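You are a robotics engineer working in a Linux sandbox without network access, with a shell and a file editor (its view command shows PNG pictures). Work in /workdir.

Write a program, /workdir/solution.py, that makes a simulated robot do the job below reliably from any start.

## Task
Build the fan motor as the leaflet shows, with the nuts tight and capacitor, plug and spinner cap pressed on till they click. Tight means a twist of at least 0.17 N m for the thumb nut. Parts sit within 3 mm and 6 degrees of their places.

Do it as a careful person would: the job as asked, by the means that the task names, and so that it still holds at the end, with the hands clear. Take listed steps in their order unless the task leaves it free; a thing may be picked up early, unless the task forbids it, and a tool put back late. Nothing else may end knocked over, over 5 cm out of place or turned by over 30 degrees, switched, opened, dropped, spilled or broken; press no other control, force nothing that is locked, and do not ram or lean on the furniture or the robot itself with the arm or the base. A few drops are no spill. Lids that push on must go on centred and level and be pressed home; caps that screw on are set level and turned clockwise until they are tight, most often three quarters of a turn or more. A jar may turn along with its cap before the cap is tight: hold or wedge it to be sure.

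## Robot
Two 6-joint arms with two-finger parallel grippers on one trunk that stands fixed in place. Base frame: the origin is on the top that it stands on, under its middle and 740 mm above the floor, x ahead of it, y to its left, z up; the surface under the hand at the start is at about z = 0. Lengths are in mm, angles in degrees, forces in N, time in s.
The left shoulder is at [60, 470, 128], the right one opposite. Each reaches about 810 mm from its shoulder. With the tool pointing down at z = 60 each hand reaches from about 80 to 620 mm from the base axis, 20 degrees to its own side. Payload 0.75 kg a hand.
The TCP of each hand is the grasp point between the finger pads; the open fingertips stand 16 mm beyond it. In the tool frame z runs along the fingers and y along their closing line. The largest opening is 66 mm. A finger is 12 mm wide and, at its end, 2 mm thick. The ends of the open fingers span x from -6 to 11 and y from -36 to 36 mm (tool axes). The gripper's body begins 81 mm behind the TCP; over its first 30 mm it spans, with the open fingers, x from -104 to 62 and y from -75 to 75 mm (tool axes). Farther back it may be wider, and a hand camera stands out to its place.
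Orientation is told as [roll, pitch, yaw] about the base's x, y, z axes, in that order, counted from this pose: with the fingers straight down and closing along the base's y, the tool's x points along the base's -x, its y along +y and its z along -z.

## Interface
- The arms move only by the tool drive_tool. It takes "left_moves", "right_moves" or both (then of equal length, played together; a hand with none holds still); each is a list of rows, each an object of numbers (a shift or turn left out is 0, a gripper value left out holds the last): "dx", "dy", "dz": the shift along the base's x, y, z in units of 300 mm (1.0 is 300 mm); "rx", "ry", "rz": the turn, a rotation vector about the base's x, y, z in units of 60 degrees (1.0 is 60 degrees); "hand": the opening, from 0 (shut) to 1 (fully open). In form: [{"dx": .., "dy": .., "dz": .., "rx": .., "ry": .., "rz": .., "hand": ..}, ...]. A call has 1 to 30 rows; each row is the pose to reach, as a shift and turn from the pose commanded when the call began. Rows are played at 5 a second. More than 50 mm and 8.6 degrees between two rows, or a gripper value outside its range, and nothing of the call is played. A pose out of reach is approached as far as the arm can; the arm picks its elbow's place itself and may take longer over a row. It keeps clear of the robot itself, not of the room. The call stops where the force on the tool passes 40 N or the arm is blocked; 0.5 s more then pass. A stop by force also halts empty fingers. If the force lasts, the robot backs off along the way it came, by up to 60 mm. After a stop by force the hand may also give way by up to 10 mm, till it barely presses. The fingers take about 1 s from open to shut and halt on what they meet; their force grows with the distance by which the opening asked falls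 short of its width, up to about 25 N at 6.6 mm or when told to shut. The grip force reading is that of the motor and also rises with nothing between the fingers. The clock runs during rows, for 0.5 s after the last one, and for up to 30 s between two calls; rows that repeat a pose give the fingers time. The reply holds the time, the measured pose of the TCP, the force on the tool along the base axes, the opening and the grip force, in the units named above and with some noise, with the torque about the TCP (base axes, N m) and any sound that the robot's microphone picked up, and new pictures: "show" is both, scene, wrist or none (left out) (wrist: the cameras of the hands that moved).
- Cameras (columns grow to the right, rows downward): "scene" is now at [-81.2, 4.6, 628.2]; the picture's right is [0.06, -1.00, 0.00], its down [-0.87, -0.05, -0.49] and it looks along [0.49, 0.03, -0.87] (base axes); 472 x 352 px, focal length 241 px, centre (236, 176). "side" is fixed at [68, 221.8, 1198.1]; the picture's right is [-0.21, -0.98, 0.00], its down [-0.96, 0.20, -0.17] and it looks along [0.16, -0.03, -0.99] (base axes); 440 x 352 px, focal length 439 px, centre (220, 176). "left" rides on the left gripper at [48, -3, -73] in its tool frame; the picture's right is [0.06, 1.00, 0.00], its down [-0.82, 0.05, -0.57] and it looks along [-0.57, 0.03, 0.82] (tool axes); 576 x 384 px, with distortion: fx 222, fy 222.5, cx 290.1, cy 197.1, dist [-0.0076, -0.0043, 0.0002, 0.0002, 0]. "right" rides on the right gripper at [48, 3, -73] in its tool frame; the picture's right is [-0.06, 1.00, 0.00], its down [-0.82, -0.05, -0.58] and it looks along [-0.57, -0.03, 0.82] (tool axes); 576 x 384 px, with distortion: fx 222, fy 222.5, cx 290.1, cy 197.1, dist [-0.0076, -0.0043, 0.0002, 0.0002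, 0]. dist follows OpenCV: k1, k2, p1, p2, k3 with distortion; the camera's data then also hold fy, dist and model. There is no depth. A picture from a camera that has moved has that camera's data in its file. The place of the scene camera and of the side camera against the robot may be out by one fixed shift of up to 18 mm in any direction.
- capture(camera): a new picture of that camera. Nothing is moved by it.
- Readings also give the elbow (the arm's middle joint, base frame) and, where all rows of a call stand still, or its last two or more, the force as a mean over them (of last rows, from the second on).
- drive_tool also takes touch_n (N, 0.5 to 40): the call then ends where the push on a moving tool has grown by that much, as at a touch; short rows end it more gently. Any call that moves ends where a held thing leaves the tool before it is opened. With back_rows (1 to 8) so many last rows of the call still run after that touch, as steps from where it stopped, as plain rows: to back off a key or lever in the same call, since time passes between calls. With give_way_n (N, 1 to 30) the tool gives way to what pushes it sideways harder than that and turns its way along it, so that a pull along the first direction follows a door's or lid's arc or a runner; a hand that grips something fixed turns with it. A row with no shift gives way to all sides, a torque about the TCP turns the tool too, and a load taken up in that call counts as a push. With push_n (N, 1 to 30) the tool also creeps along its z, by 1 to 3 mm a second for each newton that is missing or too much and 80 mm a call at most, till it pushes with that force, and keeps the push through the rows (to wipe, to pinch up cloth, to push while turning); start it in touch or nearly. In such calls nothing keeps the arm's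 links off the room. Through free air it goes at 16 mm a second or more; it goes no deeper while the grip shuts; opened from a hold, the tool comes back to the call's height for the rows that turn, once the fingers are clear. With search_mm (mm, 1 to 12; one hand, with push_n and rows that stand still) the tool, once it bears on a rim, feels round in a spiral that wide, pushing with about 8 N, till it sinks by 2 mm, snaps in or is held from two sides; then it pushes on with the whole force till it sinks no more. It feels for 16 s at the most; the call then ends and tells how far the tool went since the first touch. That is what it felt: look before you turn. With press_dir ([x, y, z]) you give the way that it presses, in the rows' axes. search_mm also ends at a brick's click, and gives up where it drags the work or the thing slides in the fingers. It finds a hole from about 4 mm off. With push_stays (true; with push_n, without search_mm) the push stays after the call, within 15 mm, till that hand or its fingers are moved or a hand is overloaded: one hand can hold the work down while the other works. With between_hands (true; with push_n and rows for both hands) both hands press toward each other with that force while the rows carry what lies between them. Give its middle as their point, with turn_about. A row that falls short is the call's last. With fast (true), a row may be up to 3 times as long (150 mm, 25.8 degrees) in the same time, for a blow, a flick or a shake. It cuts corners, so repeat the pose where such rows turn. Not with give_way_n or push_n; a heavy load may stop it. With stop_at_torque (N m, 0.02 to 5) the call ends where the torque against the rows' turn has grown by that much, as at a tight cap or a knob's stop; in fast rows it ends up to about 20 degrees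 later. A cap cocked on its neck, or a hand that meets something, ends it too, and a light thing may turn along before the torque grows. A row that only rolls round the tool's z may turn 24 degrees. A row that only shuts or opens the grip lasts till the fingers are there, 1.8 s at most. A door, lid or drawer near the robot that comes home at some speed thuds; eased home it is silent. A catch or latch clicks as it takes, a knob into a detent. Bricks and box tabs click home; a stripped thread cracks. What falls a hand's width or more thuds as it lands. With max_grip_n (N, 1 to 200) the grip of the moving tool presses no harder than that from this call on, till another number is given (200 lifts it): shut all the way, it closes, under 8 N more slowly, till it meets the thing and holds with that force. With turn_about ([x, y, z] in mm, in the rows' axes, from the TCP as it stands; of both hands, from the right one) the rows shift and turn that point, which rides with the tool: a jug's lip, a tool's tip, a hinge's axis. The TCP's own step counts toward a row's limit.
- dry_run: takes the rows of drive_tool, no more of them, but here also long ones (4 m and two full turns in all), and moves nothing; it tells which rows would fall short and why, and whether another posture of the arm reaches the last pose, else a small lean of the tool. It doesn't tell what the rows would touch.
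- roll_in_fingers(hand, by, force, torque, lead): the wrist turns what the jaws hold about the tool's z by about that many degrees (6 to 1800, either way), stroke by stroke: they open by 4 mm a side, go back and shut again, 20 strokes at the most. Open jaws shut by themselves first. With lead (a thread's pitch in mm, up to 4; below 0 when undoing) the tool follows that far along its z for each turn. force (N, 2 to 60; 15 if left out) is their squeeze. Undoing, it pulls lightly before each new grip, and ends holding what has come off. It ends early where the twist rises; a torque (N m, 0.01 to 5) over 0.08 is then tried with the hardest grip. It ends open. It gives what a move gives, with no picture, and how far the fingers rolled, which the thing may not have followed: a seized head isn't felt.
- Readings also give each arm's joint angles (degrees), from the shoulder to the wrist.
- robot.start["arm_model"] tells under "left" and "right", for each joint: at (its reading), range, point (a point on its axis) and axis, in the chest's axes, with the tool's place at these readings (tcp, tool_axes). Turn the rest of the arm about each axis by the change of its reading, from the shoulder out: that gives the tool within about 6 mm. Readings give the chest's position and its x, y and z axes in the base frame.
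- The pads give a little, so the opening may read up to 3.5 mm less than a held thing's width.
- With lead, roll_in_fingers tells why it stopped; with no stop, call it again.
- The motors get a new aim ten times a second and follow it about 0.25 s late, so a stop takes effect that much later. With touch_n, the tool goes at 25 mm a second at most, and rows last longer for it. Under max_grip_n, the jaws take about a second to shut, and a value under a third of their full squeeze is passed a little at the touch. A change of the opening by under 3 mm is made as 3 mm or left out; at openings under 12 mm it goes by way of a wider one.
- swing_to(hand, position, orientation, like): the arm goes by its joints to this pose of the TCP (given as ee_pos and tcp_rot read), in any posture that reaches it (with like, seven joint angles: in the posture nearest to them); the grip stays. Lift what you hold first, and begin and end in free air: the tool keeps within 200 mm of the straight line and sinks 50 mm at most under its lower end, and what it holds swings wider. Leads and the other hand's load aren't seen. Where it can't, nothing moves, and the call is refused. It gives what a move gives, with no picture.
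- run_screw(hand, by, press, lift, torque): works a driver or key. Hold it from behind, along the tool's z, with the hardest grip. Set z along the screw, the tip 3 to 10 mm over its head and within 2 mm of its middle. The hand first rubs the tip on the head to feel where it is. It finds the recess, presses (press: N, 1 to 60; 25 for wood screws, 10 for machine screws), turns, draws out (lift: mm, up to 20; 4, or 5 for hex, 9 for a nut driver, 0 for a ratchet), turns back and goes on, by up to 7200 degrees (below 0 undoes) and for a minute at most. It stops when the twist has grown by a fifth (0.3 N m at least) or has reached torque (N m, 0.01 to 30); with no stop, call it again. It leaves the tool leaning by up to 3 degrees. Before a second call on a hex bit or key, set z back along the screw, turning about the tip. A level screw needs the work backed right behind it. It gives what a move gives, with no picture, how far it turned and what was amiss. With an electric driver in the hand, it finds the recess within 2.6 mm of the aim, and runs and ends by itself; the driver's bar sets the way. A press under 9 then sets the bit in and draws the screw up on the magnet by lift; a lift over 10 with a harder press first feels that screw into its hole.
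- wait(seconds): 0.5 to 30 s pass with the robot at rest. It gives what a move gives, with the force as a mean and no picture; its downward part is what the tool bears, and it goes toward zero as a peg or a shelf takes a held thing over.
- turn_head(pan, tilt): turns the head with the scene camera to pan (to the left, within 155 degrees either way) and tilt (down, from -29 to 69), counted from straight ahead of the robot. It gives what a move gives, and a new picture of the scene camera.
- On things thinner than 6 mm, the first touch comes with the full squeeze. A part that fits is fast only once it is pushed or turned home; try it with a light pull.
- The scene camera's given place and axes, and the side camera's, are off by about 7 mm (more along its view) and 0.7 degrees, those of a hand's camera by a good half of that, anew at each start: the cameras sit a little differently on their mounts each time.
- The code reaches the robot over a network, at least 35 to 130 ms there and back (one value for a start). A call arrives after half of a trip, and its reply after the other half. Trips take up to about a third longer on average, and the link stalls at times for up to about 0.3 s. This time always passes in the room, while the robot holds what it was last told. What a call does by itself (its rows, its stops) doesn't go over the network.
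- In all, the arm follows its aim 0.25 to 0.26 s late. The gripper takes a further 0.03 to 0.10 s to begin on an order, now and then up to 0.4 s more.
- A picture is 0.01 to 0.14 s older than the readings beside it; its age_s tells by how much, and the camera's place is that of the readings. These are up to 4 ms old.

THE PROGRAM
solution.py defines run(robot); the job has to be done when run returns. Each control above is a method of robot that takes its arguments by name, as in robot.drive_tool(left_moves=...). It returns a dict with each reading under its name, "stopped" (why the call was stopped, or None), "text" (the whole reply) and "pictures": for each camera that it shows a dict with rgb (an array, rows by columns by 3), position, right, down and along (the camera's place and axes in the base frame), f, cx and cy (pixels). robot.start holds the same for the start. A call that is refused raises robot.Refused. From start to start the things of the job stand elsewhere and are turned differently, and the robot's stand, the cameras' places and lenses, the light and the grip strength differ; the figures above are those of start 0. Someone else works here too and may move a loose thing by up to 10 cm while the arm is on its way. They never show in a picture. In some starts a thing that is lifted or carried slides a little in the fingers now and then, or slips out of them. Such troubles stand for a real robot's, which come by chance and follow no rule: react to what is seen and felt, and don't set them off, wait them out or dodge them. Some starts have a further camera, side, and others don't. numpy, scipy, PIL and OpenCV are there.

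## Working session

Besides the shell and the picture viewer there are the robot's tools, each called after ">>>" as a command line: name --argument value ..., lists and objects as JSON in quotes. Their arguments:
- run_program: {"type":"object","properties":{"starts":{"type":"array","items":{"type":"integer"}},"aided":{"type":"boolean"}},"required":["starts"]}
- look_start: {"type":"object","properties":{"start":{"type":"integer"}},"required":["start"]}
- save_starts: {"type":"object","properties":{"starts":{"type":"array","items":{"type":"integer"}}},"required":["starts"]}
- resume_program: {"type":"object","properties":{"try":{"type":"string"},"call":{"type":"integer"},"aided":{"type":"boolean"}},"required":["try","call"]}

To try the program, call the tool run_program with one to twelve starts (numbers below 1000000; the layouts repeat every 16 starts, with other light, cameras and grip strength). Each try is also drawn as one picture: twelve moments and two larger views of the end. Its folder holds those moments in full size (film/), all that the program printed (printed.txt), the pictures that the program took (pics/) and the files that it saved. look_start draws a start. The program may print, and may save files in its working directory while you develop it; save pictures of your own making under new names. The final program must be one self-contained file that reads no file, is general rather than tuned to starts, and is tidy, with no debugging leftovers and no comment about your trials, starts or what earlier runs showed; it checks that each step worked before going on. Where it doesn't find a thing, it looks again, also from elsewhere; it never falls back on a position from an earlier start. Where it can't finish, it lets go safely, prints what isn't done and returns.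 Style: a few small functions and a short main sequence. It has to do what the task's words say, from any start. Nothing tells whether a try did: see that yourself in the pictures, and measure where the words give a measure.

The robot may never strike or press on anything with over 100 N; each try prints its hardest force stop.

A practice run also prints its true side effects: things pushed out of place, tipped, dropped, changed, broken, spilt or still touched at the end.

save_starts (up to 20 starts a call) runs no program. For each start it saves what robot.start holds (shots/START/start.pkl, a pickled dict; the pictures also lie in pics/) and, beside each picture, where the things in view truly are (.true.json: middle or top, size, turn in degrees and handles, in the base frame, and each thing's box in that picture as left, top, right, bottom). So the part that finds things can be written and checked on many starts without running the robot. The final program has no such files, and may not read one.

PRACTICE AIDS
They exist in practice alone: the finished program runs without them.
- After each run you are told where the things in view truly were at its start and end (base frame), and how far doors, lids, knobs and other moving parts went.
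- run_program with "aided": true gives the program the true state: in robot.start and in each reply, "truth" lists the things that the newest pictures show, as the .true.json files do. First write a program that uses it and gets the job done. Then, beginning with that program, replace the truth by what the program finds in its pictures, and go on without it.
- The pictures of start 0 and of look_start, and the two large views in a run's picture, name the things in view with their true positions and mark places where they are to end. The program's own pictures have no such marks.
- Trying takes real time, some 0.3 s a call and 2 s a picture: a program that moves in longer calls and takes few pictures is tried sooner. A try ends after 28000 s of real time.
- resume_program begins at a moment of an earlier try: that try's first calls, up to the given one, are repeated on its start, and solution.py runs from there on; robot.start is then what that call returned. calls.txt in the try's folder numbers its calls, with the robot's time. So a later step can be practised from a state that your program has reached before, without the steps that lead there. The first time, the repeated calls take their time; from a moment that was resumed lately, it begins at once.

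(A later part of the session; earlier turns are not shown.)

View /workdir/view/m.png

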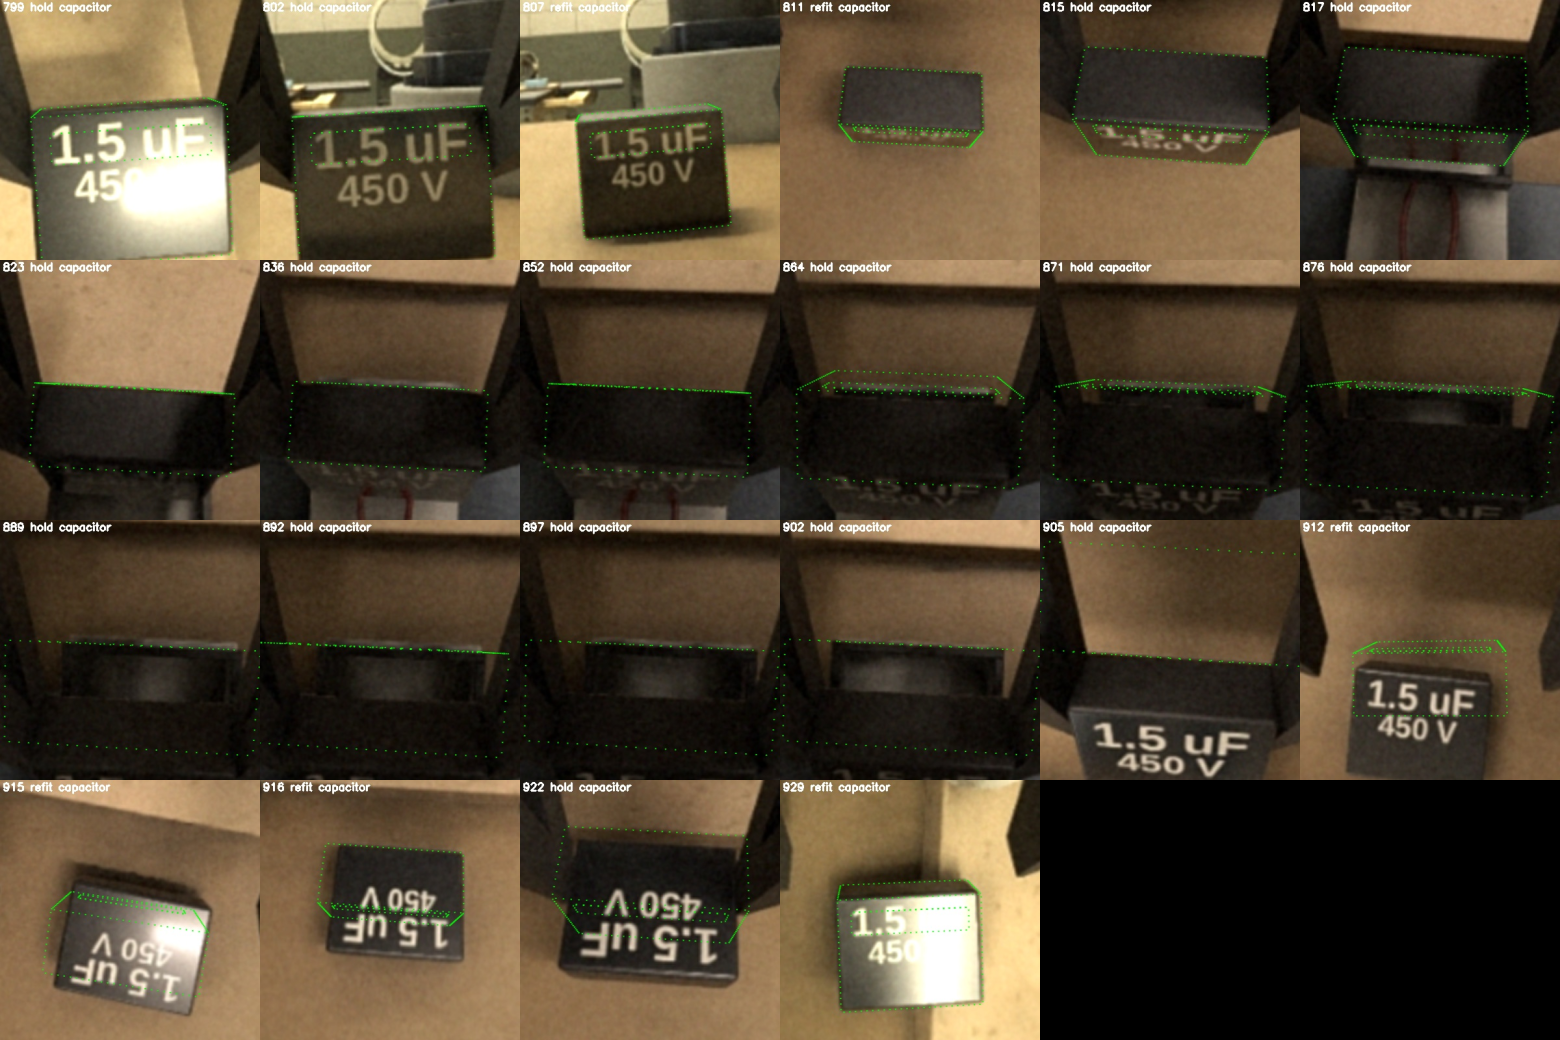

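```bash
cd /workdir && ls src tools exp && wc -l src/*.py && cat tools/mk.sh exp/e11.py tools/devlog.py
```

```text
exp:
dry7.py
e1.py
e10.py
e11.py
e12.py
e13.py
e14.py
e2.py
e3.py
e4.py
e5.py
e6.py
e7.py
e8.py
e9.py
lib0.py

src:
a_geom.py
b_solid.py
c_models.py
d_arm.py
e_view.py
f_find.py
g_calibrate.py
h_plan.py
i_bench.py
j_handle.py
k_build.py
l_finish.py

tools:
an1.py
an2.py
an3.py
an4.py
brief.py
cal0.py
cal1.py
cal2.py
cal3.py
calls.py
det1.py
det2.py
dev.py
devlog.py
dm.py
dn.py
dry.py
ds.py
ed.py
f1.py
f2.py
f3.py
f4.py
f_arm.py
f_base.py
f_base2.py
f_base3.py
f_base4.py
f_fing.py
fake.py
gt.py
hb.py
heard.py
hs.py
hs2.py
ins.sh
inv.py
invall.sh
ip.py
jf.py
jf2.py
jf3.py
kin.py
logs.py
lost.py
m_base.py
m_board.py
m_board2.py
m_board3.py
m_fing.py
m_parts.py
m_pole.py
mk.sh
mont.py
nutt.py
nutyaw.py
occ.py
paint.py
pecks.py
pf.py
ph.py
pl.py
plall.sh
pv.py
q1.py
q2.py
q3.py
q4.py
rp.py
rv.py
shots.py
show.py
sl.sh
sv.py
t1.py
t2.py
t3.py
t4.py
t5.py
t6.py
t7.py
t8.py
t9.py
tcal.py
trims.py
twins.py
u1.py
u10.py
u11.py
u12.py
u13.py
u2.py
u3.py
u4.py
u5.py
u6.py
u7.py
u8.py
u9.py
vis0.py
   106 src/a_geom.py
   186 src/b_solid.py
   146 src/c_models.py
   190 src/d_arm.py
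   245 src/e_view.py
   258 src/f_find.py
    68 src/g_calibrate.py
   168 src/h_plan.py
   189 src/i_bench.py
   210 src/j_handle.py
   157 src/k_build.py
   200 src/l_finish.py
  2123 total
#!/bin/bash
# usage: mk.sh exp/e4.py
cd /workdir; cat src/*.py tools/devlog.py $1 > solution.py

def run(robot):
    r = Logged(robot); bench = Bench(r, [s.kind for s in STEPS]); t = _time.process_time(); bad = []
    persist(bench, Bench.take_inventory)
    for p in bench.loose: log(p.kind.name, p.middle, 'q %.2f' % p.quality, 'tilt %.0f' % angle_between(p.at[:3, 2], Z))
    for n, step in enumerate(STEPS):
        log('STEP', n, step.kind.name, 'cpu %.0f' % (_time.process_time() - t)); checkpoint(bench, f's{n}')
        try:
            if n in (0, 17): persist(bench, prepare, n, tries=3)
            persist(bench, build, step, tries=6)
        except Unfinished as e:
            log('UNFINISHED', e); bad.append(n)
            if n in (0, 1, 6, 9): break
        except Exception:
            log('CRASH', _tb.format_exc()); bad.append(-n)
            if n in (0, 1, 6, 9): break
        if r.t > 3500: bad.append('late'); break
    persist(bench, clear_away)
    log('END', bad); print('step', n, 'bad', bad, 'cpu %.0f' % (_time.process_time() - t))


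# ---- dev only
import pickle as _pickle, time as _time, traceback as _tb, glob as _glob, os as _os
cv2.setNumThreads(1)
class Logged:
    def __init__(s, robot):
        global _R
        _R = s; s.r = robot; s.start = robot.start; s.Refused = robot.Refused; s.f = open('log.pkl', 'wb'); s.n = 0; s.t = robot.start.get('time_s', 0); s.dump('start', {}, robot.start)
    def dump(s, name, kw, o):
        o = dict(o); o['pictures'] = {k: {a: b for a, b in v.items() if a != 'rgb'} for k, v in o.get('pictures', {}).items()}
        _pickle.dump((name, kw, o), s.f); s.f.flush()
    def __getattr__(s, name):
        def call(**kw):
            o = getattr(s.r, name)(**kw); s.n += 1; s.dump(name, kw, o); s.t = o.get('time_s', s.t); s.last = o
            if o.get('stopped') and 'as much as was asked' not in o['stopped']: log('   STOP', o['stopped'][:170])
            return o
        return call
_LOG = open('dev.txt', 'w') if not globals().get('OFFLINE') else None
_R = None
def log(*a):
    print(*([f'[{_R.n} {_R.t:.0f}s]'] if _R else []), *a, file=_LOG, flush=True)
np.set_printoptions(precision=2, suppress=True, linewidth=220)
DEG = np.array([1, 1, 1, 57.2958, 57.2958, 57.2958])
def _kinds(): return {k.name: k for k in globals().values() if isinstance(k, Kind)}
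def state_of(bench):
    parts = lambda L: [(p.kind.name, p.at, p.quality, p.evidence) for p in L]
    return dict(arms=[{k: v for k, v in vars(a).items() if k not in ('robot', 'reply', 'load')} for a in bench.arms], working=bench.working.side,
                fixed={k.name: v for k, v in bench.fixed.items()}, leaflets=parts(bench.leaflets), built=parts(bench.built), loose=parts(bench.loose), clutter=np.uint16(bench.clutter))
def checkpoint(bench, tag, **more):
    import zlib
    open(f'cp_{_R.n}_{tag}.z', 'wb').write(zlib.compress(_pickle.dumps(dict(state_of(bench), t=_R.t, **more))))
def restored(robot, needed, path):
    import zlib
    d = _pickle.loads(zlib.decompress(open(path, 'rb').read())); K = _kinds(); b = Bench.__new__(Bench); b.needed = collections.Counter(needed); b.arms = []
    for v in d['arms']:
        a = Arm.__new__(Arm); vars(a).update(v); a.robot = robot; a.load = None; a.reply = dict(robot.start, pictures={}); b.arms.append(a)
    b.arms = tuple(b.arms); b.left, b.right = b.arms; b.working = b.left if d['working'] == 'left' else b.right
    b.bumps = 0; b.fixed = {K[k]: v for k, v in d['fixed'].items() if k in K}; b.leaflets, b.built, b.loose = ([Part(K[p[0]], *p[1:]) for p in d.get(k, [])] for k in ('leaflets', 'built', 'loose')); b.clutter = np.float32(d['clutter'])
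    return b, d
_ND = [0]
def dump(view, items, tag, others=None):
    if _R is None: return
    _ND[0] += 1; s, a = items[0]; sc = 3 if s.radius < 40 else 2 if s.radius < 80 else 1.25
    im = cv2.resize(cv2.convertScaleAbs(view.image[..., ::-1], alpha=1.25), None, fx=sc, fy=sc, interpolation=cv2.INTER_CUBIC)
    idx = view.outline(s, a, view.hand[:2] if others is None else others, False)[0]; uv = (view.project(apply(a, s.points[idx])) + 0.5) * sc - 0.5
    for u, v in uv.clip(-99, 9999): cv2.circle(im, (int(u * 16), int(v * 16)), 7, (0, 255, 0), -1, cv2.LINE_AA, 4)
    c = np.median(uv, axis=0) if len(uv) else np.array([288, 192]) * sc
    im = np.ascontiguousarray(cv2.getRectSubPix(im, (400, 400), tuple(np.float64(c.round().clip(0, 2000) + .5)))[::-1, ::-1])
    cv2.putText(im, f'{_R.n} {tag} {s.name}', (4, 16), 0, .55, (255, 255, 255), 2); cv2.imwrite(f'd_{_ND[0]:03d}_{tag}.jpg', im)
_FP = {0: [340.1, 102.3], 1: [340.1, 100.8], 2: [342.8, 91.7], 4: [330.0, 128.9], 5: [353.8, 350.1], 6: [337.8, 108.3], 7: [308.3, 173.9], 8: [312.6, 167.1], 9: [311.7, 168.6], 10: [344.0, 86.4], 11: [345.8, 78.7], 12: [345.6, 235.8], 13: [342.3, 94.2], 14: [396.1, 470.5], 15: [339.5, 245.5], 16: [342.1, 94.5], 17: [270.8, 104.9], 20: [322.2, 147.7], 21: [300.5, 291.8], 22: [329.9, 129.5], 24: [302.6, 183.9], 25: [306.1, 178.6], 26: [327.2, 137.7], 29: [340.7, 99.3], 30: [289.6, 22.1]}
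def which(robot): return min(_FP, key=lambda s: np.linalg.norm(np.subtract(_FP[s], robot.start["left_ee_pos"][:2]))) % 16
def off_place(arm, place): return f"{difference(inverse(place) @ arm.tool @ arm.load.at, np.eye(4)) * DEG} push {arm.push}"
def off_truth(point):
    T = (getattr(_R, 'last', None) or {}).get('truth') or []
    T = T.get('things', []) if isinstance(T, dict) else T
    if not T: return ''
    t = min(T, key=lambda t: np.linalg.norm(np.subtract(t.get('centre', t.get('top')), point)))
    return f"TRUE {np.subtract(t.get('centre', t.get('top')), point).round(1)} tilt {t.get('tilt')}"
SPOIL = [0]
def spoil(step):
    a = RANDOM.uniform(0, 6.28); log('   spoiled by', SPOIL[0] * np.array([np.cos(a), np.sin(a)])) if SPOIL[0] else None
    return shift(SPOIL[0] * np.cos(a), SPOIL[0] * np.sin(a))
```

```bash
cd /workdir && cat src/a_*.py src/b_*.py src/d_arm.py
```

```text
"""Builds the fan motor of the leaflet.

Parts are found by fitting solid models to the pictures of the hand cameras. The motor's base, which is
fixed, is the reference that corrects what the arms read. Poses are 4 x 4 matrices, lengths in mm.
"""
import collections
import contextlib
import itertools

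import cv2
import numpy as np
from scipy.spatial import ConvexHull
from scipy.spatial.transform import Rotation


class Unfinished(Exception):
    """The job can't go on; the message says why."""


class Mishap(Exception):
    """A step went wrong in a way that allows another try. If a part went missing, it comes with its last pose."""

    def __init__(self, message, lost=None):
        super().__init__(message)
        self.lost = lost


# ---------------------------------------------------------------- poses

X, Y, Z = np.eye(3)


def turn(axis, degrees):
    """The pose that turns about an axis through the origin."""
    return pose(cv2.Rodrigues(np.radians(degrees) * np.asarray(axis, float))[0])


def shift(x=0.0, y=0.0, z=0.0):
    return pose(position=(x, y, z))


def pose(rotation=np.eye(3), position=(0, 0, 0)):
    """One pose, or a stack of them."""
    result = np.zeros(np.broadcast_shapes(np.shape(rotation)[:-2], np.shape(position)[:-1]) + (4, 4))
    result[..., :3, :3], result[..., :3, 3], result[..., 3, 3] = rotation, position, 1
    return result


def inverse(p):
    return pose(p[:3, :3].T, -p[:3, :3].T @ p[:3, 3])


def apply(p, points):
    """Points moved by a pose, or by each pose of a stack."""
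    moved = np.asarray(points) @ np.swapaxes(p[..., :3, :3], -1, -2)
    return moved + (p[..., None, :3, 3] if moved.ndim == p.ndim > 2 else p[..., :3, 3])


def unit(v):
    return v / (np.linalg.norm(v, axis=-1, keepdims=True) + 1e-12)


def nudged(p, step):
    """The pose shifted by step[:3] and turned about its own origin by step[3:] (radians), in the outer axes."""
    return pose(cv2.Rodrigues(np.array(step[3:], float))[0] @ p[:3, :3], p[:3, 3] + step[:3])


def difference(a, b):
    """The step that nudges pose b to pose a."""
    return np.r_[a[:3, 3] - b[:3, 3], Rotation.from_matrix(a[:3, :3] @ b[:3, :3].T).as_rotvec()]


def twist(points, axes, at):
    """How a pose at a place moves for a turn about each of these axes."""
    return np.r_[np.cross(axes, at - points).T, axes.T]


def angle_between(a, b):
    return np.degrees(np.arccos(np.clip(unit(a) @ unit(b), -1, 1)))


def stiffness(mm, degrees, axes=np.eye(4), lever=(0, 0, 0)):
    """The information matrix of a pose that is known to so many mm and degrees, along each of these axes or all.
    The lever leads from the pose's origin to the point that this is said of."""
    both = np.kron(np.eye(2), axes[:3, :3])
    both[3:, :3] = np.cross(lever, axes[:3, :3].T).T
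    return both * np.r_[np.ones(3) * mm, np.radians(np.ones(3) * degrees)] ** -2.0 @ both.T


def aimed(eye, target):
    """A pose at the eye with its z toward the target."""
    along = unit(target - eye)
    right = unit(np.cross(along, np.eye(3)[np.abs(along).argmin()]))
    return pose(np.c_[right, np.cross(along, right), along], eye)


def spread_directions(count):
    z = (np.arange(count) + 0.5) * 2 / count - 1
    angle = np.arange(count) * np.pi * (3 - np.sqrt(5))
    return np.c_[np.c_[np.cos(angle), np.sin(angle)] * np.sqrt(1 - z * z)[:, None], z]


def onto(a, b):
    """The shortest turn that brings one direction onto another."""
    axis = np.cross(a, b)
    return turn(unit(axis) if np.linalg.norm(axis) > 1e-6 else aimed(0 * a, a)[:3, 0], angle_between(a, b))

# ---------------------------------------------------------------- solid models

# Lightness, blueness and purpleness against the table's colour (see View.colours), then how widely each varies.
COLOURS = {
    'table': (-0.05, -0.01, 0.0, 0.35, 0.045, 0.022),
    'wood': (0.16, 0.03, 0.01, 0.25, 0.04, 0.022),
    'grey': (0.18, 0.24, 0.0, 0.33, 0.05, 0.022),
    'steel': (-0.06, 0.2, 0.01, 0.4, 0.1, 0.022),
    'plate': (-0.27, 0.4, 0.0, 0.33, 0.06, 0.025),
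    'white': (0.43, 0.22, 0.0, 0.29, 0.07, 0.022),
    'black': (-0.7, 0.22, 0.02, 0.46, 0.08, 0.027),
    'iron': (-0.55, 0.1, 0.02, 0.4, 0.1, 0.027),
    'brass': (-0.3, -0.49, -0.2, 0.55, 0.23, 0.08),
    'yellow': (-0.05, -0.56, -0.33, 0.45, 0.19, 0.1),
    'red': (-0.25, -0.27, 0.59, 0.46, 0.12, 0.14),
    'copper': (-0.6, -0.69, 0.32, 0.4, 0.21, 0.12),
    'blue': (-0.1, 0.77, -0.2, 0.3, 0.1, 0.12),
}
PAINT = {name: number for number, name in enumerate(COLOURS)}
DIRECTIONS = spread_directions(140)
SKETCH = 64
RANDOM = np.random.default_rng(0)


def loft(loops, paint):
    """A skin over closed loops of equal length (anticlockwise, from below outward and up), with a paint per band."""
    loops = np.array(loops, float)
    return [(loops, [paint] * (len(loops) - 1) if isinstance(paint, str) else paint)]


def ring(radius, z, n=24):
    a = 2 * np.pi * (np.arange(n) + 0.5) / n
    return np.c_[np.c_[np.cos(a), np.sin(a)] * radius / np.cos(np.pi / n), np.full(n, z)]


def lathe(profile, paint, n=24):
    return loft([ring(r, z, n) for r, z in profile], paint)


def tube(inner, outer, z0, z1, paint, n=24):
    return lathe([(inner, z0), (outer, z0), (outer, z1), (inner, z1)] + ([(inner, z0)] if inner else []), paint, n)


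def wall(inner, outer, z0, z1, paint):
    """An upright wall between two outlines."""
    return loft([np.c_[o, np.full(len(o), z)] for o, z in
                 ((inner, z0), (outer, z0), (outer, z1), (inner, z1), (inner, z0))], paint)


def prism(outline, z0, z1, paint):
    middle = np.tile(np.mean(outline, axis=0), (len(outline), 1))
    return wall(middle, outline, z0, z1, paint)


def strip(outer, inner, z0, z1, paint):
    """An upright wall between two open lines that run anticlockwise."""
    loops = np.array([((*i, z0), (*i, z1), (*o, z1), (*o, z0)) for o, i in zip(outer, inner)], float)
    return loft([0 * loops[0] + loops[0].mean(axis=0), *loops, 0 * loops[-1] + loops[-1].mean(axis=0)], paint)


def rectangle(x0, x1, y0, y1):
    return np.array([(x0, y0), (x1, y0), (x1, y1), (x0, y1)], float)


def box(x0, x1, y0, y1, z0, z1, paint):
    return prism(rectangle(x0, x1, y0, y1), z0, z1, paint)


def placed(skins, *poses):
    return [(apply(p, loops), paints) for p in poses for loops, paints in skins]


def cast(points, triangles, camera):
    """For the ray from a camera to each point: the point's distance over that of the first triangle met (0 if
    there is none), and which triangle that is."""
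    ratio, which = np.zeros(len(points)), np.zeros(len(points), int)
    rays, corners = apply(inverse(camera), points), apply(inverse(camera), triangles)
    if not len(corners) or not len(points):
        return ratio, which
    spots, flat = rays[:, :2] / rays[:, 2:].clip(1), corners[..., :2] / corners[..., 2:].clip(1)
    low, high = flat.min(axis=1), flat.max(axis=1)
    a, b, c = corners.transpose(1, 0, 2)
    weights = np.stack([np.cross(b, c), np.cross(c, a), np.cross(a, b)])
    weights /= np.sum(weights[0] * a, axis=1)[:, None]
    count = int(np.sqrt(len(points) / 70)) + 1
    for column in np.array_split(np.argsort(spots[:, 0]), count):
        for tile in np.array_split(column[np.argsort(spots[column, 1])], count):
            near = np.flatnonzero(np.all((high >= spots[tile].min(axis=0)) & (low <= spots[tile].max(axis=0)), axis=1))
            if len(near):
                share = weights[:, near] @ rays[tile].T
                met = share.sum(axis=0) * (share.min(axis=0) > -1e-6)
                ratio[tile], which[tile] = met.max(axis=0), near[met.argmax(axis=0)]
    return ratio, which


def hidden(points, triangles, camera):
    return (cast(points, triangles, camera)[0] - 1) * np.linalg.norm(points - camera[:3, 3], axis=1) > 0.6


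class Solid:
    """The painted triangles of a thing, and points along its edges, about so many mm apart."""

    def __init__(self, skins, spacing=1.5):
        triangles, edges, paints = [], [], []
        for loops, names in skins:
            a, d = loops[:-1], loops[1:]
            b, c = np.roll(a, -1, axis=1), np.roll(d, -1, axis=1)
            paint = np.repeat([[PAINT[name]] for name in names], loops.shape[1], axis=1)
            triangles += [np.stack(t, axis=2).reshape(-1, 3, 3) for t in ((a, b, c), (a, c, d))]
            paints += [paint.ravel()] * 2
            face = np.dstack([unit(np.cross(c - a, d - b)), paint])
            edges.append(np.dstack([d, a, face, np.roll(face, 1, axis=1)]).reshape(-1, 14))
            first = 0 if np.allclose(loops[0], loops[-1]) else 1
            edges.append(np.dstack([a, b, face, np.roll(face, 1, axis=0)])[first:].reshape(-1, 14))
        triangles = np.concatenate(triangles)
        areas = np.cross(triangles[:, 1] - triangles[:, 0], triangles[:, 2] - triangles[:, 0]) / 2
        real = np.linalg.norm(areas, axis=1) > 1e-3
        self.triangles, self.areas, self.paints = triangles[real], areas[real], np.concatenate(paints)[real]
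        self.corners = np.unique(self.triangles.reshape(-1, 3).round(3), axis=0)
        self.middle = (self.corners.min(axis=0) + self.corners.max(axis=0)) / 2
        self.radius = np.linalg.norm(self.corners - self.middle, axis=1).max()
        self.sample_edges(np.concatenate(edges), spacing)
        self.sketches = {}

    def sample_edges(self, edges, spacing):
        """Each edge is given as its two ends, then the normal and paint of the face to its left and to its right."""
        length = np.linalg.norm(edges[:, 3:6] - edges[:, :3], axis=1)
        bend = np.sum(edges[:, 6:9] * edges[:, 10:13], axis=1)
        repainted = edges[:, 9] != edges[:, 13]
        faced = np.minimum(np.abs(edges[:, 6:9]).sum(1), np.abs(edges[:, 10:13]).sum(1)) > 0.5
        counts = np.rint(length / spacing).clip(1).astype(int) * ((length > 0.2) & faced & ((bend < 0.9995) | repainted))
        which = np.repeat(np.arange(len(edges)), counts)
        along = np.concatenate([(np.arange(n) + 0.5) / n for n in counts if n])[:, None]
        edges = edges[which]
        self.points = edges[:, :3] * (1 - along) + edges[:, 3:6] * along
        self.tangents = (edges[:, 3:6] - edges[:, :3]) / counts[which, None]
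        self.sides = np.stack([edges[:, 6:9], edges[:, 10:13]], axis=1)
        self.side_paints = edges[:, [9, 13]].astype(int)
        self.sharp = ((bend < 0.8) | repainted)[which]

    def front(self, at, eye):
        """Which triangles face the eye when the solid lies at this pose."""
        return np.sum(self.areas * (apply(inverse(at), eye) - self.triangles[:, 0]), axis=1) > 1e-3

    def facing(self, at, eye):
        return apply(at, self.triangles[self.front(at, eye)])

    def outline(self, at, camera, others=()):
        """The edge points that make lines in a camera's picture, and the paints to their left and right (-1 for
        whatever lies behind). Others are pairs of solid and pose that may hide it."""
        eye = camera[:3, 3]
        front = np.einsum('nij,nj->ni', self.sides, apply(inverse(at), eye) - self.points) > 0
        index = np.flatnonzero((front[:, 0] != front[:, 1]) | (self.sharp & front[:, 0]))
        cover = np.concatenate([solid.facing(where, eye) for solid, where in [(self, at), *others]])
        index = index[~hidden(apply(at, self.points[index]), cover, camera)]
        return index, np.where(front, self.side_paints, -1)[index]

    def scatter(self, weights, count):
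        """Points on the triangles, as many on each as its weight asks, and the triangle of each."""
        which = evenly(weights, count)
        return np.einsum('ni,nij->nj', RANDOM.dirichlet([1, 1, 1], count), self.triangles[which]), which

    def sketch(self, direction):
        """What shows from one of the DIRECTIONS: points on edges, their tangents, points on faces, the paints of
        these, then the length of the edges and the area of the faces."""
        if direction not in self.sketches:
            toward = DIRECTIONS[direction]
            camera = aimed(self.middle + toward * (150 + self.radius), self.middle)
            index, paints = self.outline(np.eye(4), camera)
            lengths = np.linalg.norm(np.cross(self.tangents[index], toward), axis=1)
            lengths *= np.where(paints[:, 0] == paints[:, 1], 0.5, 1)
            index = index[evenly(lengths, SKETCH)]
            areas = (self.areas @ toward).clip(0)
            spots, which = self.scatter(areas, 3 * SKETCH)
            seen = ~hidden(spots, self.facing(np.eye(4), camera[:3, 3]), camera)
            kept = evenly(seen, SKETCH)
            self.sketches[direction] = (np.float32([self.points[index], self.tangents[index], spots[kept]]),
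                                        self.paints[which[kept]], (lengths.sum(), areas.sum() * seen.mean()))
        return self.sketches[direction]


def evenly(weights, count):
    """So many indices, each about as often as its weight asks."""
    total = np.cumsum(weights)
    return np.searchsorted(total, (np.arange(count) + 0.5) / count * total[-1])


# ---------------------------------------------------------------- arms

UPPER_ARM, FOREARM, WRIST_TO_TCP = np.array([59.55, 0, 300]), 300.0, 199.7
JOINT_RANGES = np.array([(-170, 170), (-100, 67), (16, 174), (-150, 150), (10, 123), (-172, 172)])
# Degrees that each joint sags for a mm of lever of the elbow, the wrist, the tool and a load of 1 kg, and degrees
# that it trails unloaded.
SAG = np.array([(0, 0, 0, 0), (7, 14, 11, 20), (0, 11, 3, 11), (0, 0, 21, 50), (0, 0, 21, 50), (0, 0, 0, 0)]) / 1e4
FRICTION = np.array([0.18, 0.42, 0.25, 0.18, 0.2, 0.25])
SHOULDER = np.eye(6)[1]
FINGERS_DOWN = pose(np.diag([-1.0, 1, -1]))


def read_pose(reply, side):
    angles = Rotation.from_euler('xyz', reply[side + '_tcp_rot'], degrees=True)
    return pose(angles.as_matrix(), reply[side + '_ee_pos']) @ FINGERS_DOWN


def camera_pose(picture):
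    u, _, v = np.linalg.svd(np.transpose([picture['right'], picture['down'], picture['along']]))
    return pose(u @ v, picture['position'])


class Arm:
    """One arm. Its joints sag under their commands and trail them as they move, so the commands lead by as much."""

    def __init__(self, robot, side):
        self.robot, self.side, self.sign = robot, side, 1 if side == 'left' else -1
        self.shoulder = np.add(robot.start['arm_model'][side]['point'][1], robot.start['chest position']).round()
        self.offsets, self.white, self.clicked = np.zeros(6), None, False
        self.load, self.held_gap, self.fetched_from, self.shunned = None, 0, None, []
        self.note(robot.start)
        self.lead = self.lead_for(self.joints, 0)
        self.mount = inverse(self.tool) @ camera_pose(robot.start['pictures'][side])

    def note(self, reply):
        self.reply = reply
        self.joints = self.solve(read_pose(reply, self.side))[0] + self.offsets
        self.gap = reply[self.side + '_finger_gap']
        self.push = reply[self.side + '_ft_force'][2]
        self.clicked |= any(sound in reply.get('heard', '') for sound in ('click', 'snap'))

    @property
    def tool(self):
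        return self.chain(self.joints)[0]

    def chain(self, joints):
        """The tool's pose at these joint angles, and a point and a direction of each joint's axis."""
        axes = (-self.sign * Z, Y, Y, -self.sign * X, Y, -self.sign * X)
        links = (0 * X, UPPER_ARM, FOREARM * X, 0 * X, 0 * X, WRIST_TO_TCP * X)
        frame, points, directions = shift(*self.shoulder), [], []
        for angle, axis, link in zip(joints - np.array([0, 0, 90, 0, 0, 0]), axes, links):
            points.append(frame[:3, 3])
            directions.append(frame[:3, :3] @ axis)
            frame = frame @ turn(axis, angle) @ shift(*link)
        return frame @ turn(Y, 90), np.array(points), np.array(directions)

    def solve(self, tools):
        """The joint angles for one tool pose or a stack of them, and how many degrees of range each has to spare."""
        x, y, z = np.moveaxis(tools[..., :3, 3] - WRIST_TO_TCP * tools[..., :3, 2] - self.shoulder, -1, 0)
        upper, kink = np.linalg.norm(UPPER_ARM), np.arctan2(UPPER_ARM[0], UPPER_ARM[2])
        bend = np.arccos(np.clip((x * x + y * y + z * z - upper ** 2 - FOREARM ** 2) / (2 * upper * FOREARM), -1, 1))
        lean = np.arctan2(np.hypot(x, y), z) - np.arctan2(FOREARM * np.sin(bend), upper + FOREARM * np.cos(bend))
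        heading = np.arctan2(y, x)
        forearm = Rotation.from_euler('yz', np.stack([lean + bend - np.pi / 2, heading], -1).reshape(-1, 2))
        m = np.swapaxes(forearm.as_matrix(), 1, 2).reshape(tools[..., :3, :3].shape) @ tools[..., :3, :3]
        joints = np.degrees(np.stack([
            -self.sign * heading, lean - kink, bend + kink, -self.sign * np.arctan2(m[..., 1, 2], -m[..., 2, 2]),
            np.arccos(m[..., 0, 2].clip(-1, 1)), -self.sign * np.arctan2(m[..., 0, 1], -m[..., 0, 0])], -1))
        return joints, np.minimum(joints - JOINT_RANGES[:, 0], JOINT_RANGES[:, 1] - joints).min(axis=-1)

    def line(self, goal, joints):
        """Joint angles along the straight line to a tool pose, from where these joint angles put the tool."""
        start = self.chain(joints)[0]
        step = difference(goal, start)
        count = int(max(np.linalg.norm(step[:3]) / 20, np.degrees(np.linalg.norm(step[3:])) / 8)) + 1
        path = self.solve(np.array([nudged(start, step * n / count) for n in range(1, count + 1)]))[0]
        return list(np.unwrap(np.r_[[joints], path], period=360, axis=0)[1:])

    def lead_for(self, joints, ways):
        """How far the command lies from these joint angles while each joint moves up (1) or down (-1) or rests (0)."""
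        tool, pivots, axes = self.chain(joints)
        load, mass = (apply(tool, self.load.middle), self.load.kind.mass) if self.load else (tool[:3, 3], 0)
        levers = np.cross(axes[:, None], np.array([pivots[2], pivots[3], tool[:3, 3], load]) - pivots[:, None]) @ -Z
        sag = (SAG * levers) @ [1, 1, 1, mass]
        return ways * (FRICTION + 0.45 * np.abs(sag)) - sag

    def within_friction(self, factor):
        return self.lead.clip(self.lead_for(self.joints, -factor), self.lead_for(self.joints, factor))

    def commands(self, path, speed):
        """Joint commands that take the joints along a path at up to so many mm a second, and the way that each
        joint moves last. The first command only takes up the friction."""
        result, ways = [], np.zeros(6)
        for last, joints in zip([self.joints, *path], path):
            turned = np.where(np.abs(joints - last) > 0.05, np.sign(joints - last), ways)
            if not result or np.any(turned != ways):
                result.append(last + self.lead_for(last, 0.7 * turned))
            ways, gone = turned, difference(self.chain(joints)[0], self.chain(last)[0])
            count = int(max(np.linalg.norm(gone[:3]) / (speed / 5), np.degrees(np.linalg.norm(gone[3:])) / 7.5)) + 1
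            result += list(np.linspace(result[-1], joints + self.lead_for(joints, ways), count + 1)[1:])
        return result, ways

    def send(self, commands, opening=None, **options):
        """One call that plays joint commands, or none; tells whether it was stopped."""
        poses = [self.chain(joints - self.offsets)[0] for joints in [self.joints + self.lead, *commands]]
        steps = [difference(goal, poses[0]) / np.repeat([300, np.pi / 3], 3) for goal in poses[1:]]
        rows = [dict(zip(('dx', 'dy', 'dz', 'rx', 'ry', 'rz'), step.tolist())) for step in steps] or [{}, {}]
        if opening is not None:
            rows = [dict(row, hand=min(opening / 66, 1)) for row in rows]
        command = commands[-1] if len(commands) else self.joints + self.lead
        try:
            self.note(self.robot.drive_tool(**{self.side + '_moves': rows}, **options))
        except self.robot.Refused as refusal:
            self.lead = self.lead_for(self.joints, 0)
            raise Mishap(f'a move was refused ({refusal})')
        self.lead, stopped = command - self.joints, self.reply['stopped']
        if 'out of reach' in self.reply['text']:
            self.lead = self.within_friction(1)
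        if stopped:
            self.lead = self.lead_for(self.joints, -0.7 * SHOULDER) * ('the measured one' not in stopped)
        if self.load and self.gap < self.held_gap - 3:
            load, self.load = self.load, None
            raise Mishap(f'the {load.kind.name} slipped out of the fingers', Part(load.kind, self.tool @ load.at))
        return bool(stopped)

    def drive(self, path, speed=200, touching=False, show='none', **options):
        """Takes the joints along a path and tells whether they were stopped. A move through free air also shows how
        far the commands truly lead."""
        (commands, ways), chunk = self.commands(path, speed), 22
        if 'touch_n' in options:
            self.send([commands.pop(0)])
        commands += commands[-1:] * (show != 'none')
        for first in range(0, len(commands), chunk):
            if self.send(commands[first:first + chunk], show=show if first + chunk >= len(commands) else 'none', **options):
                return True
        if not touching:
            self.lead += np.where(ways, 0.6 * (self.lead_for(self.joints, ways) - self.lead), 0)
            self.lead = self.within_friction(1.4)
        return False

    def move(self, goal, **options):
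        """A straight line to a tool pose."""
        return self.drive(self.line(goal, self.joints), **options)

    def touch(self, goal, force=10, speed=25):
        """A straight line to a tool pose that ends where the hand bears on something; tells whether it does."""
        return self.move(goal, touching=True, touch_n=force, speed=speed)

    def feel(self, goal):
        """Like touch, but a touch only counts if it comes twice in one place, as friction feels much the same."""
        for _ in range(4):
            before = self.tool
            if not self.touch(goal):
                return False
            if np.linalg.norm((self.tool - before)[:3, 3]) < 2.5:
                break
        return True

    def roll(self, angle, speed=115, **options):
        """Turns the last joint alone to an angle, at so many degrees a second; tells whether it was stopped."""
        start = self.joints + self.within_friction(1)
        return self.send(np.linspace(start, np.r_[start[:5], angle], int(abs(angle - start[5]) / (speed / 5)) + 2), **options)

    def grip(self, opening, **options):
        self.send([], opening, **options)

    def trim(self, goal, point, tolerance, tries=3):
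        """Works off what friction leaves of the way to a tool pose, as seen at a point in the tool's axes. Small
        errors go by the shoulder and the wrist alone, whose moves scatter least."""
        used, scale = [1, 3, 4, 5], np.array([1, 1, 1, 50])
        for number in range(tries):
            tool, pivots, axes = self.chain(self.joints)
            here = apply(tool, point)
            slopes = twist(pivots, axes, here)[[0, 1, 2, 5]][:, used] * scale[:, None]
            step = np.linalg.solve(slopes, np.r_[apply(goal, point) - here, difference(goal, tool)[5]] * scale)
            sizes = np.abs(step) * np.linalg.norm(slopes, axis=0)
            needed = sizes > np.maximum(tolerance * (1 + number / 4), [1, 0, 0, 0])
            log('    trim off', apply(goal, point) - here, 'tilt', difference(goal, tool)[3:] * 57.3, 'lead', self.lead - self.lead_for(self.joints, 0), 'push', self.push)
            if not needed.any():
                return
            if sizes[1:3].max() > 2.5:
                self.move(goal, speed=40)
            else:
                self.drive([self.joints + np.degrees(step * needed) @ np.eye(6)[used]])

    def dipped(self, joints, mm):
        """The joint angles at which a turn of the shoulder alone has lowered the tool by so many mm."""
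        return joints + SHOULDER * np.degrees(mm / np.linalg.norm((self.chain(joints)[0][:3, 3] - self.shoulder)[:2]))
```

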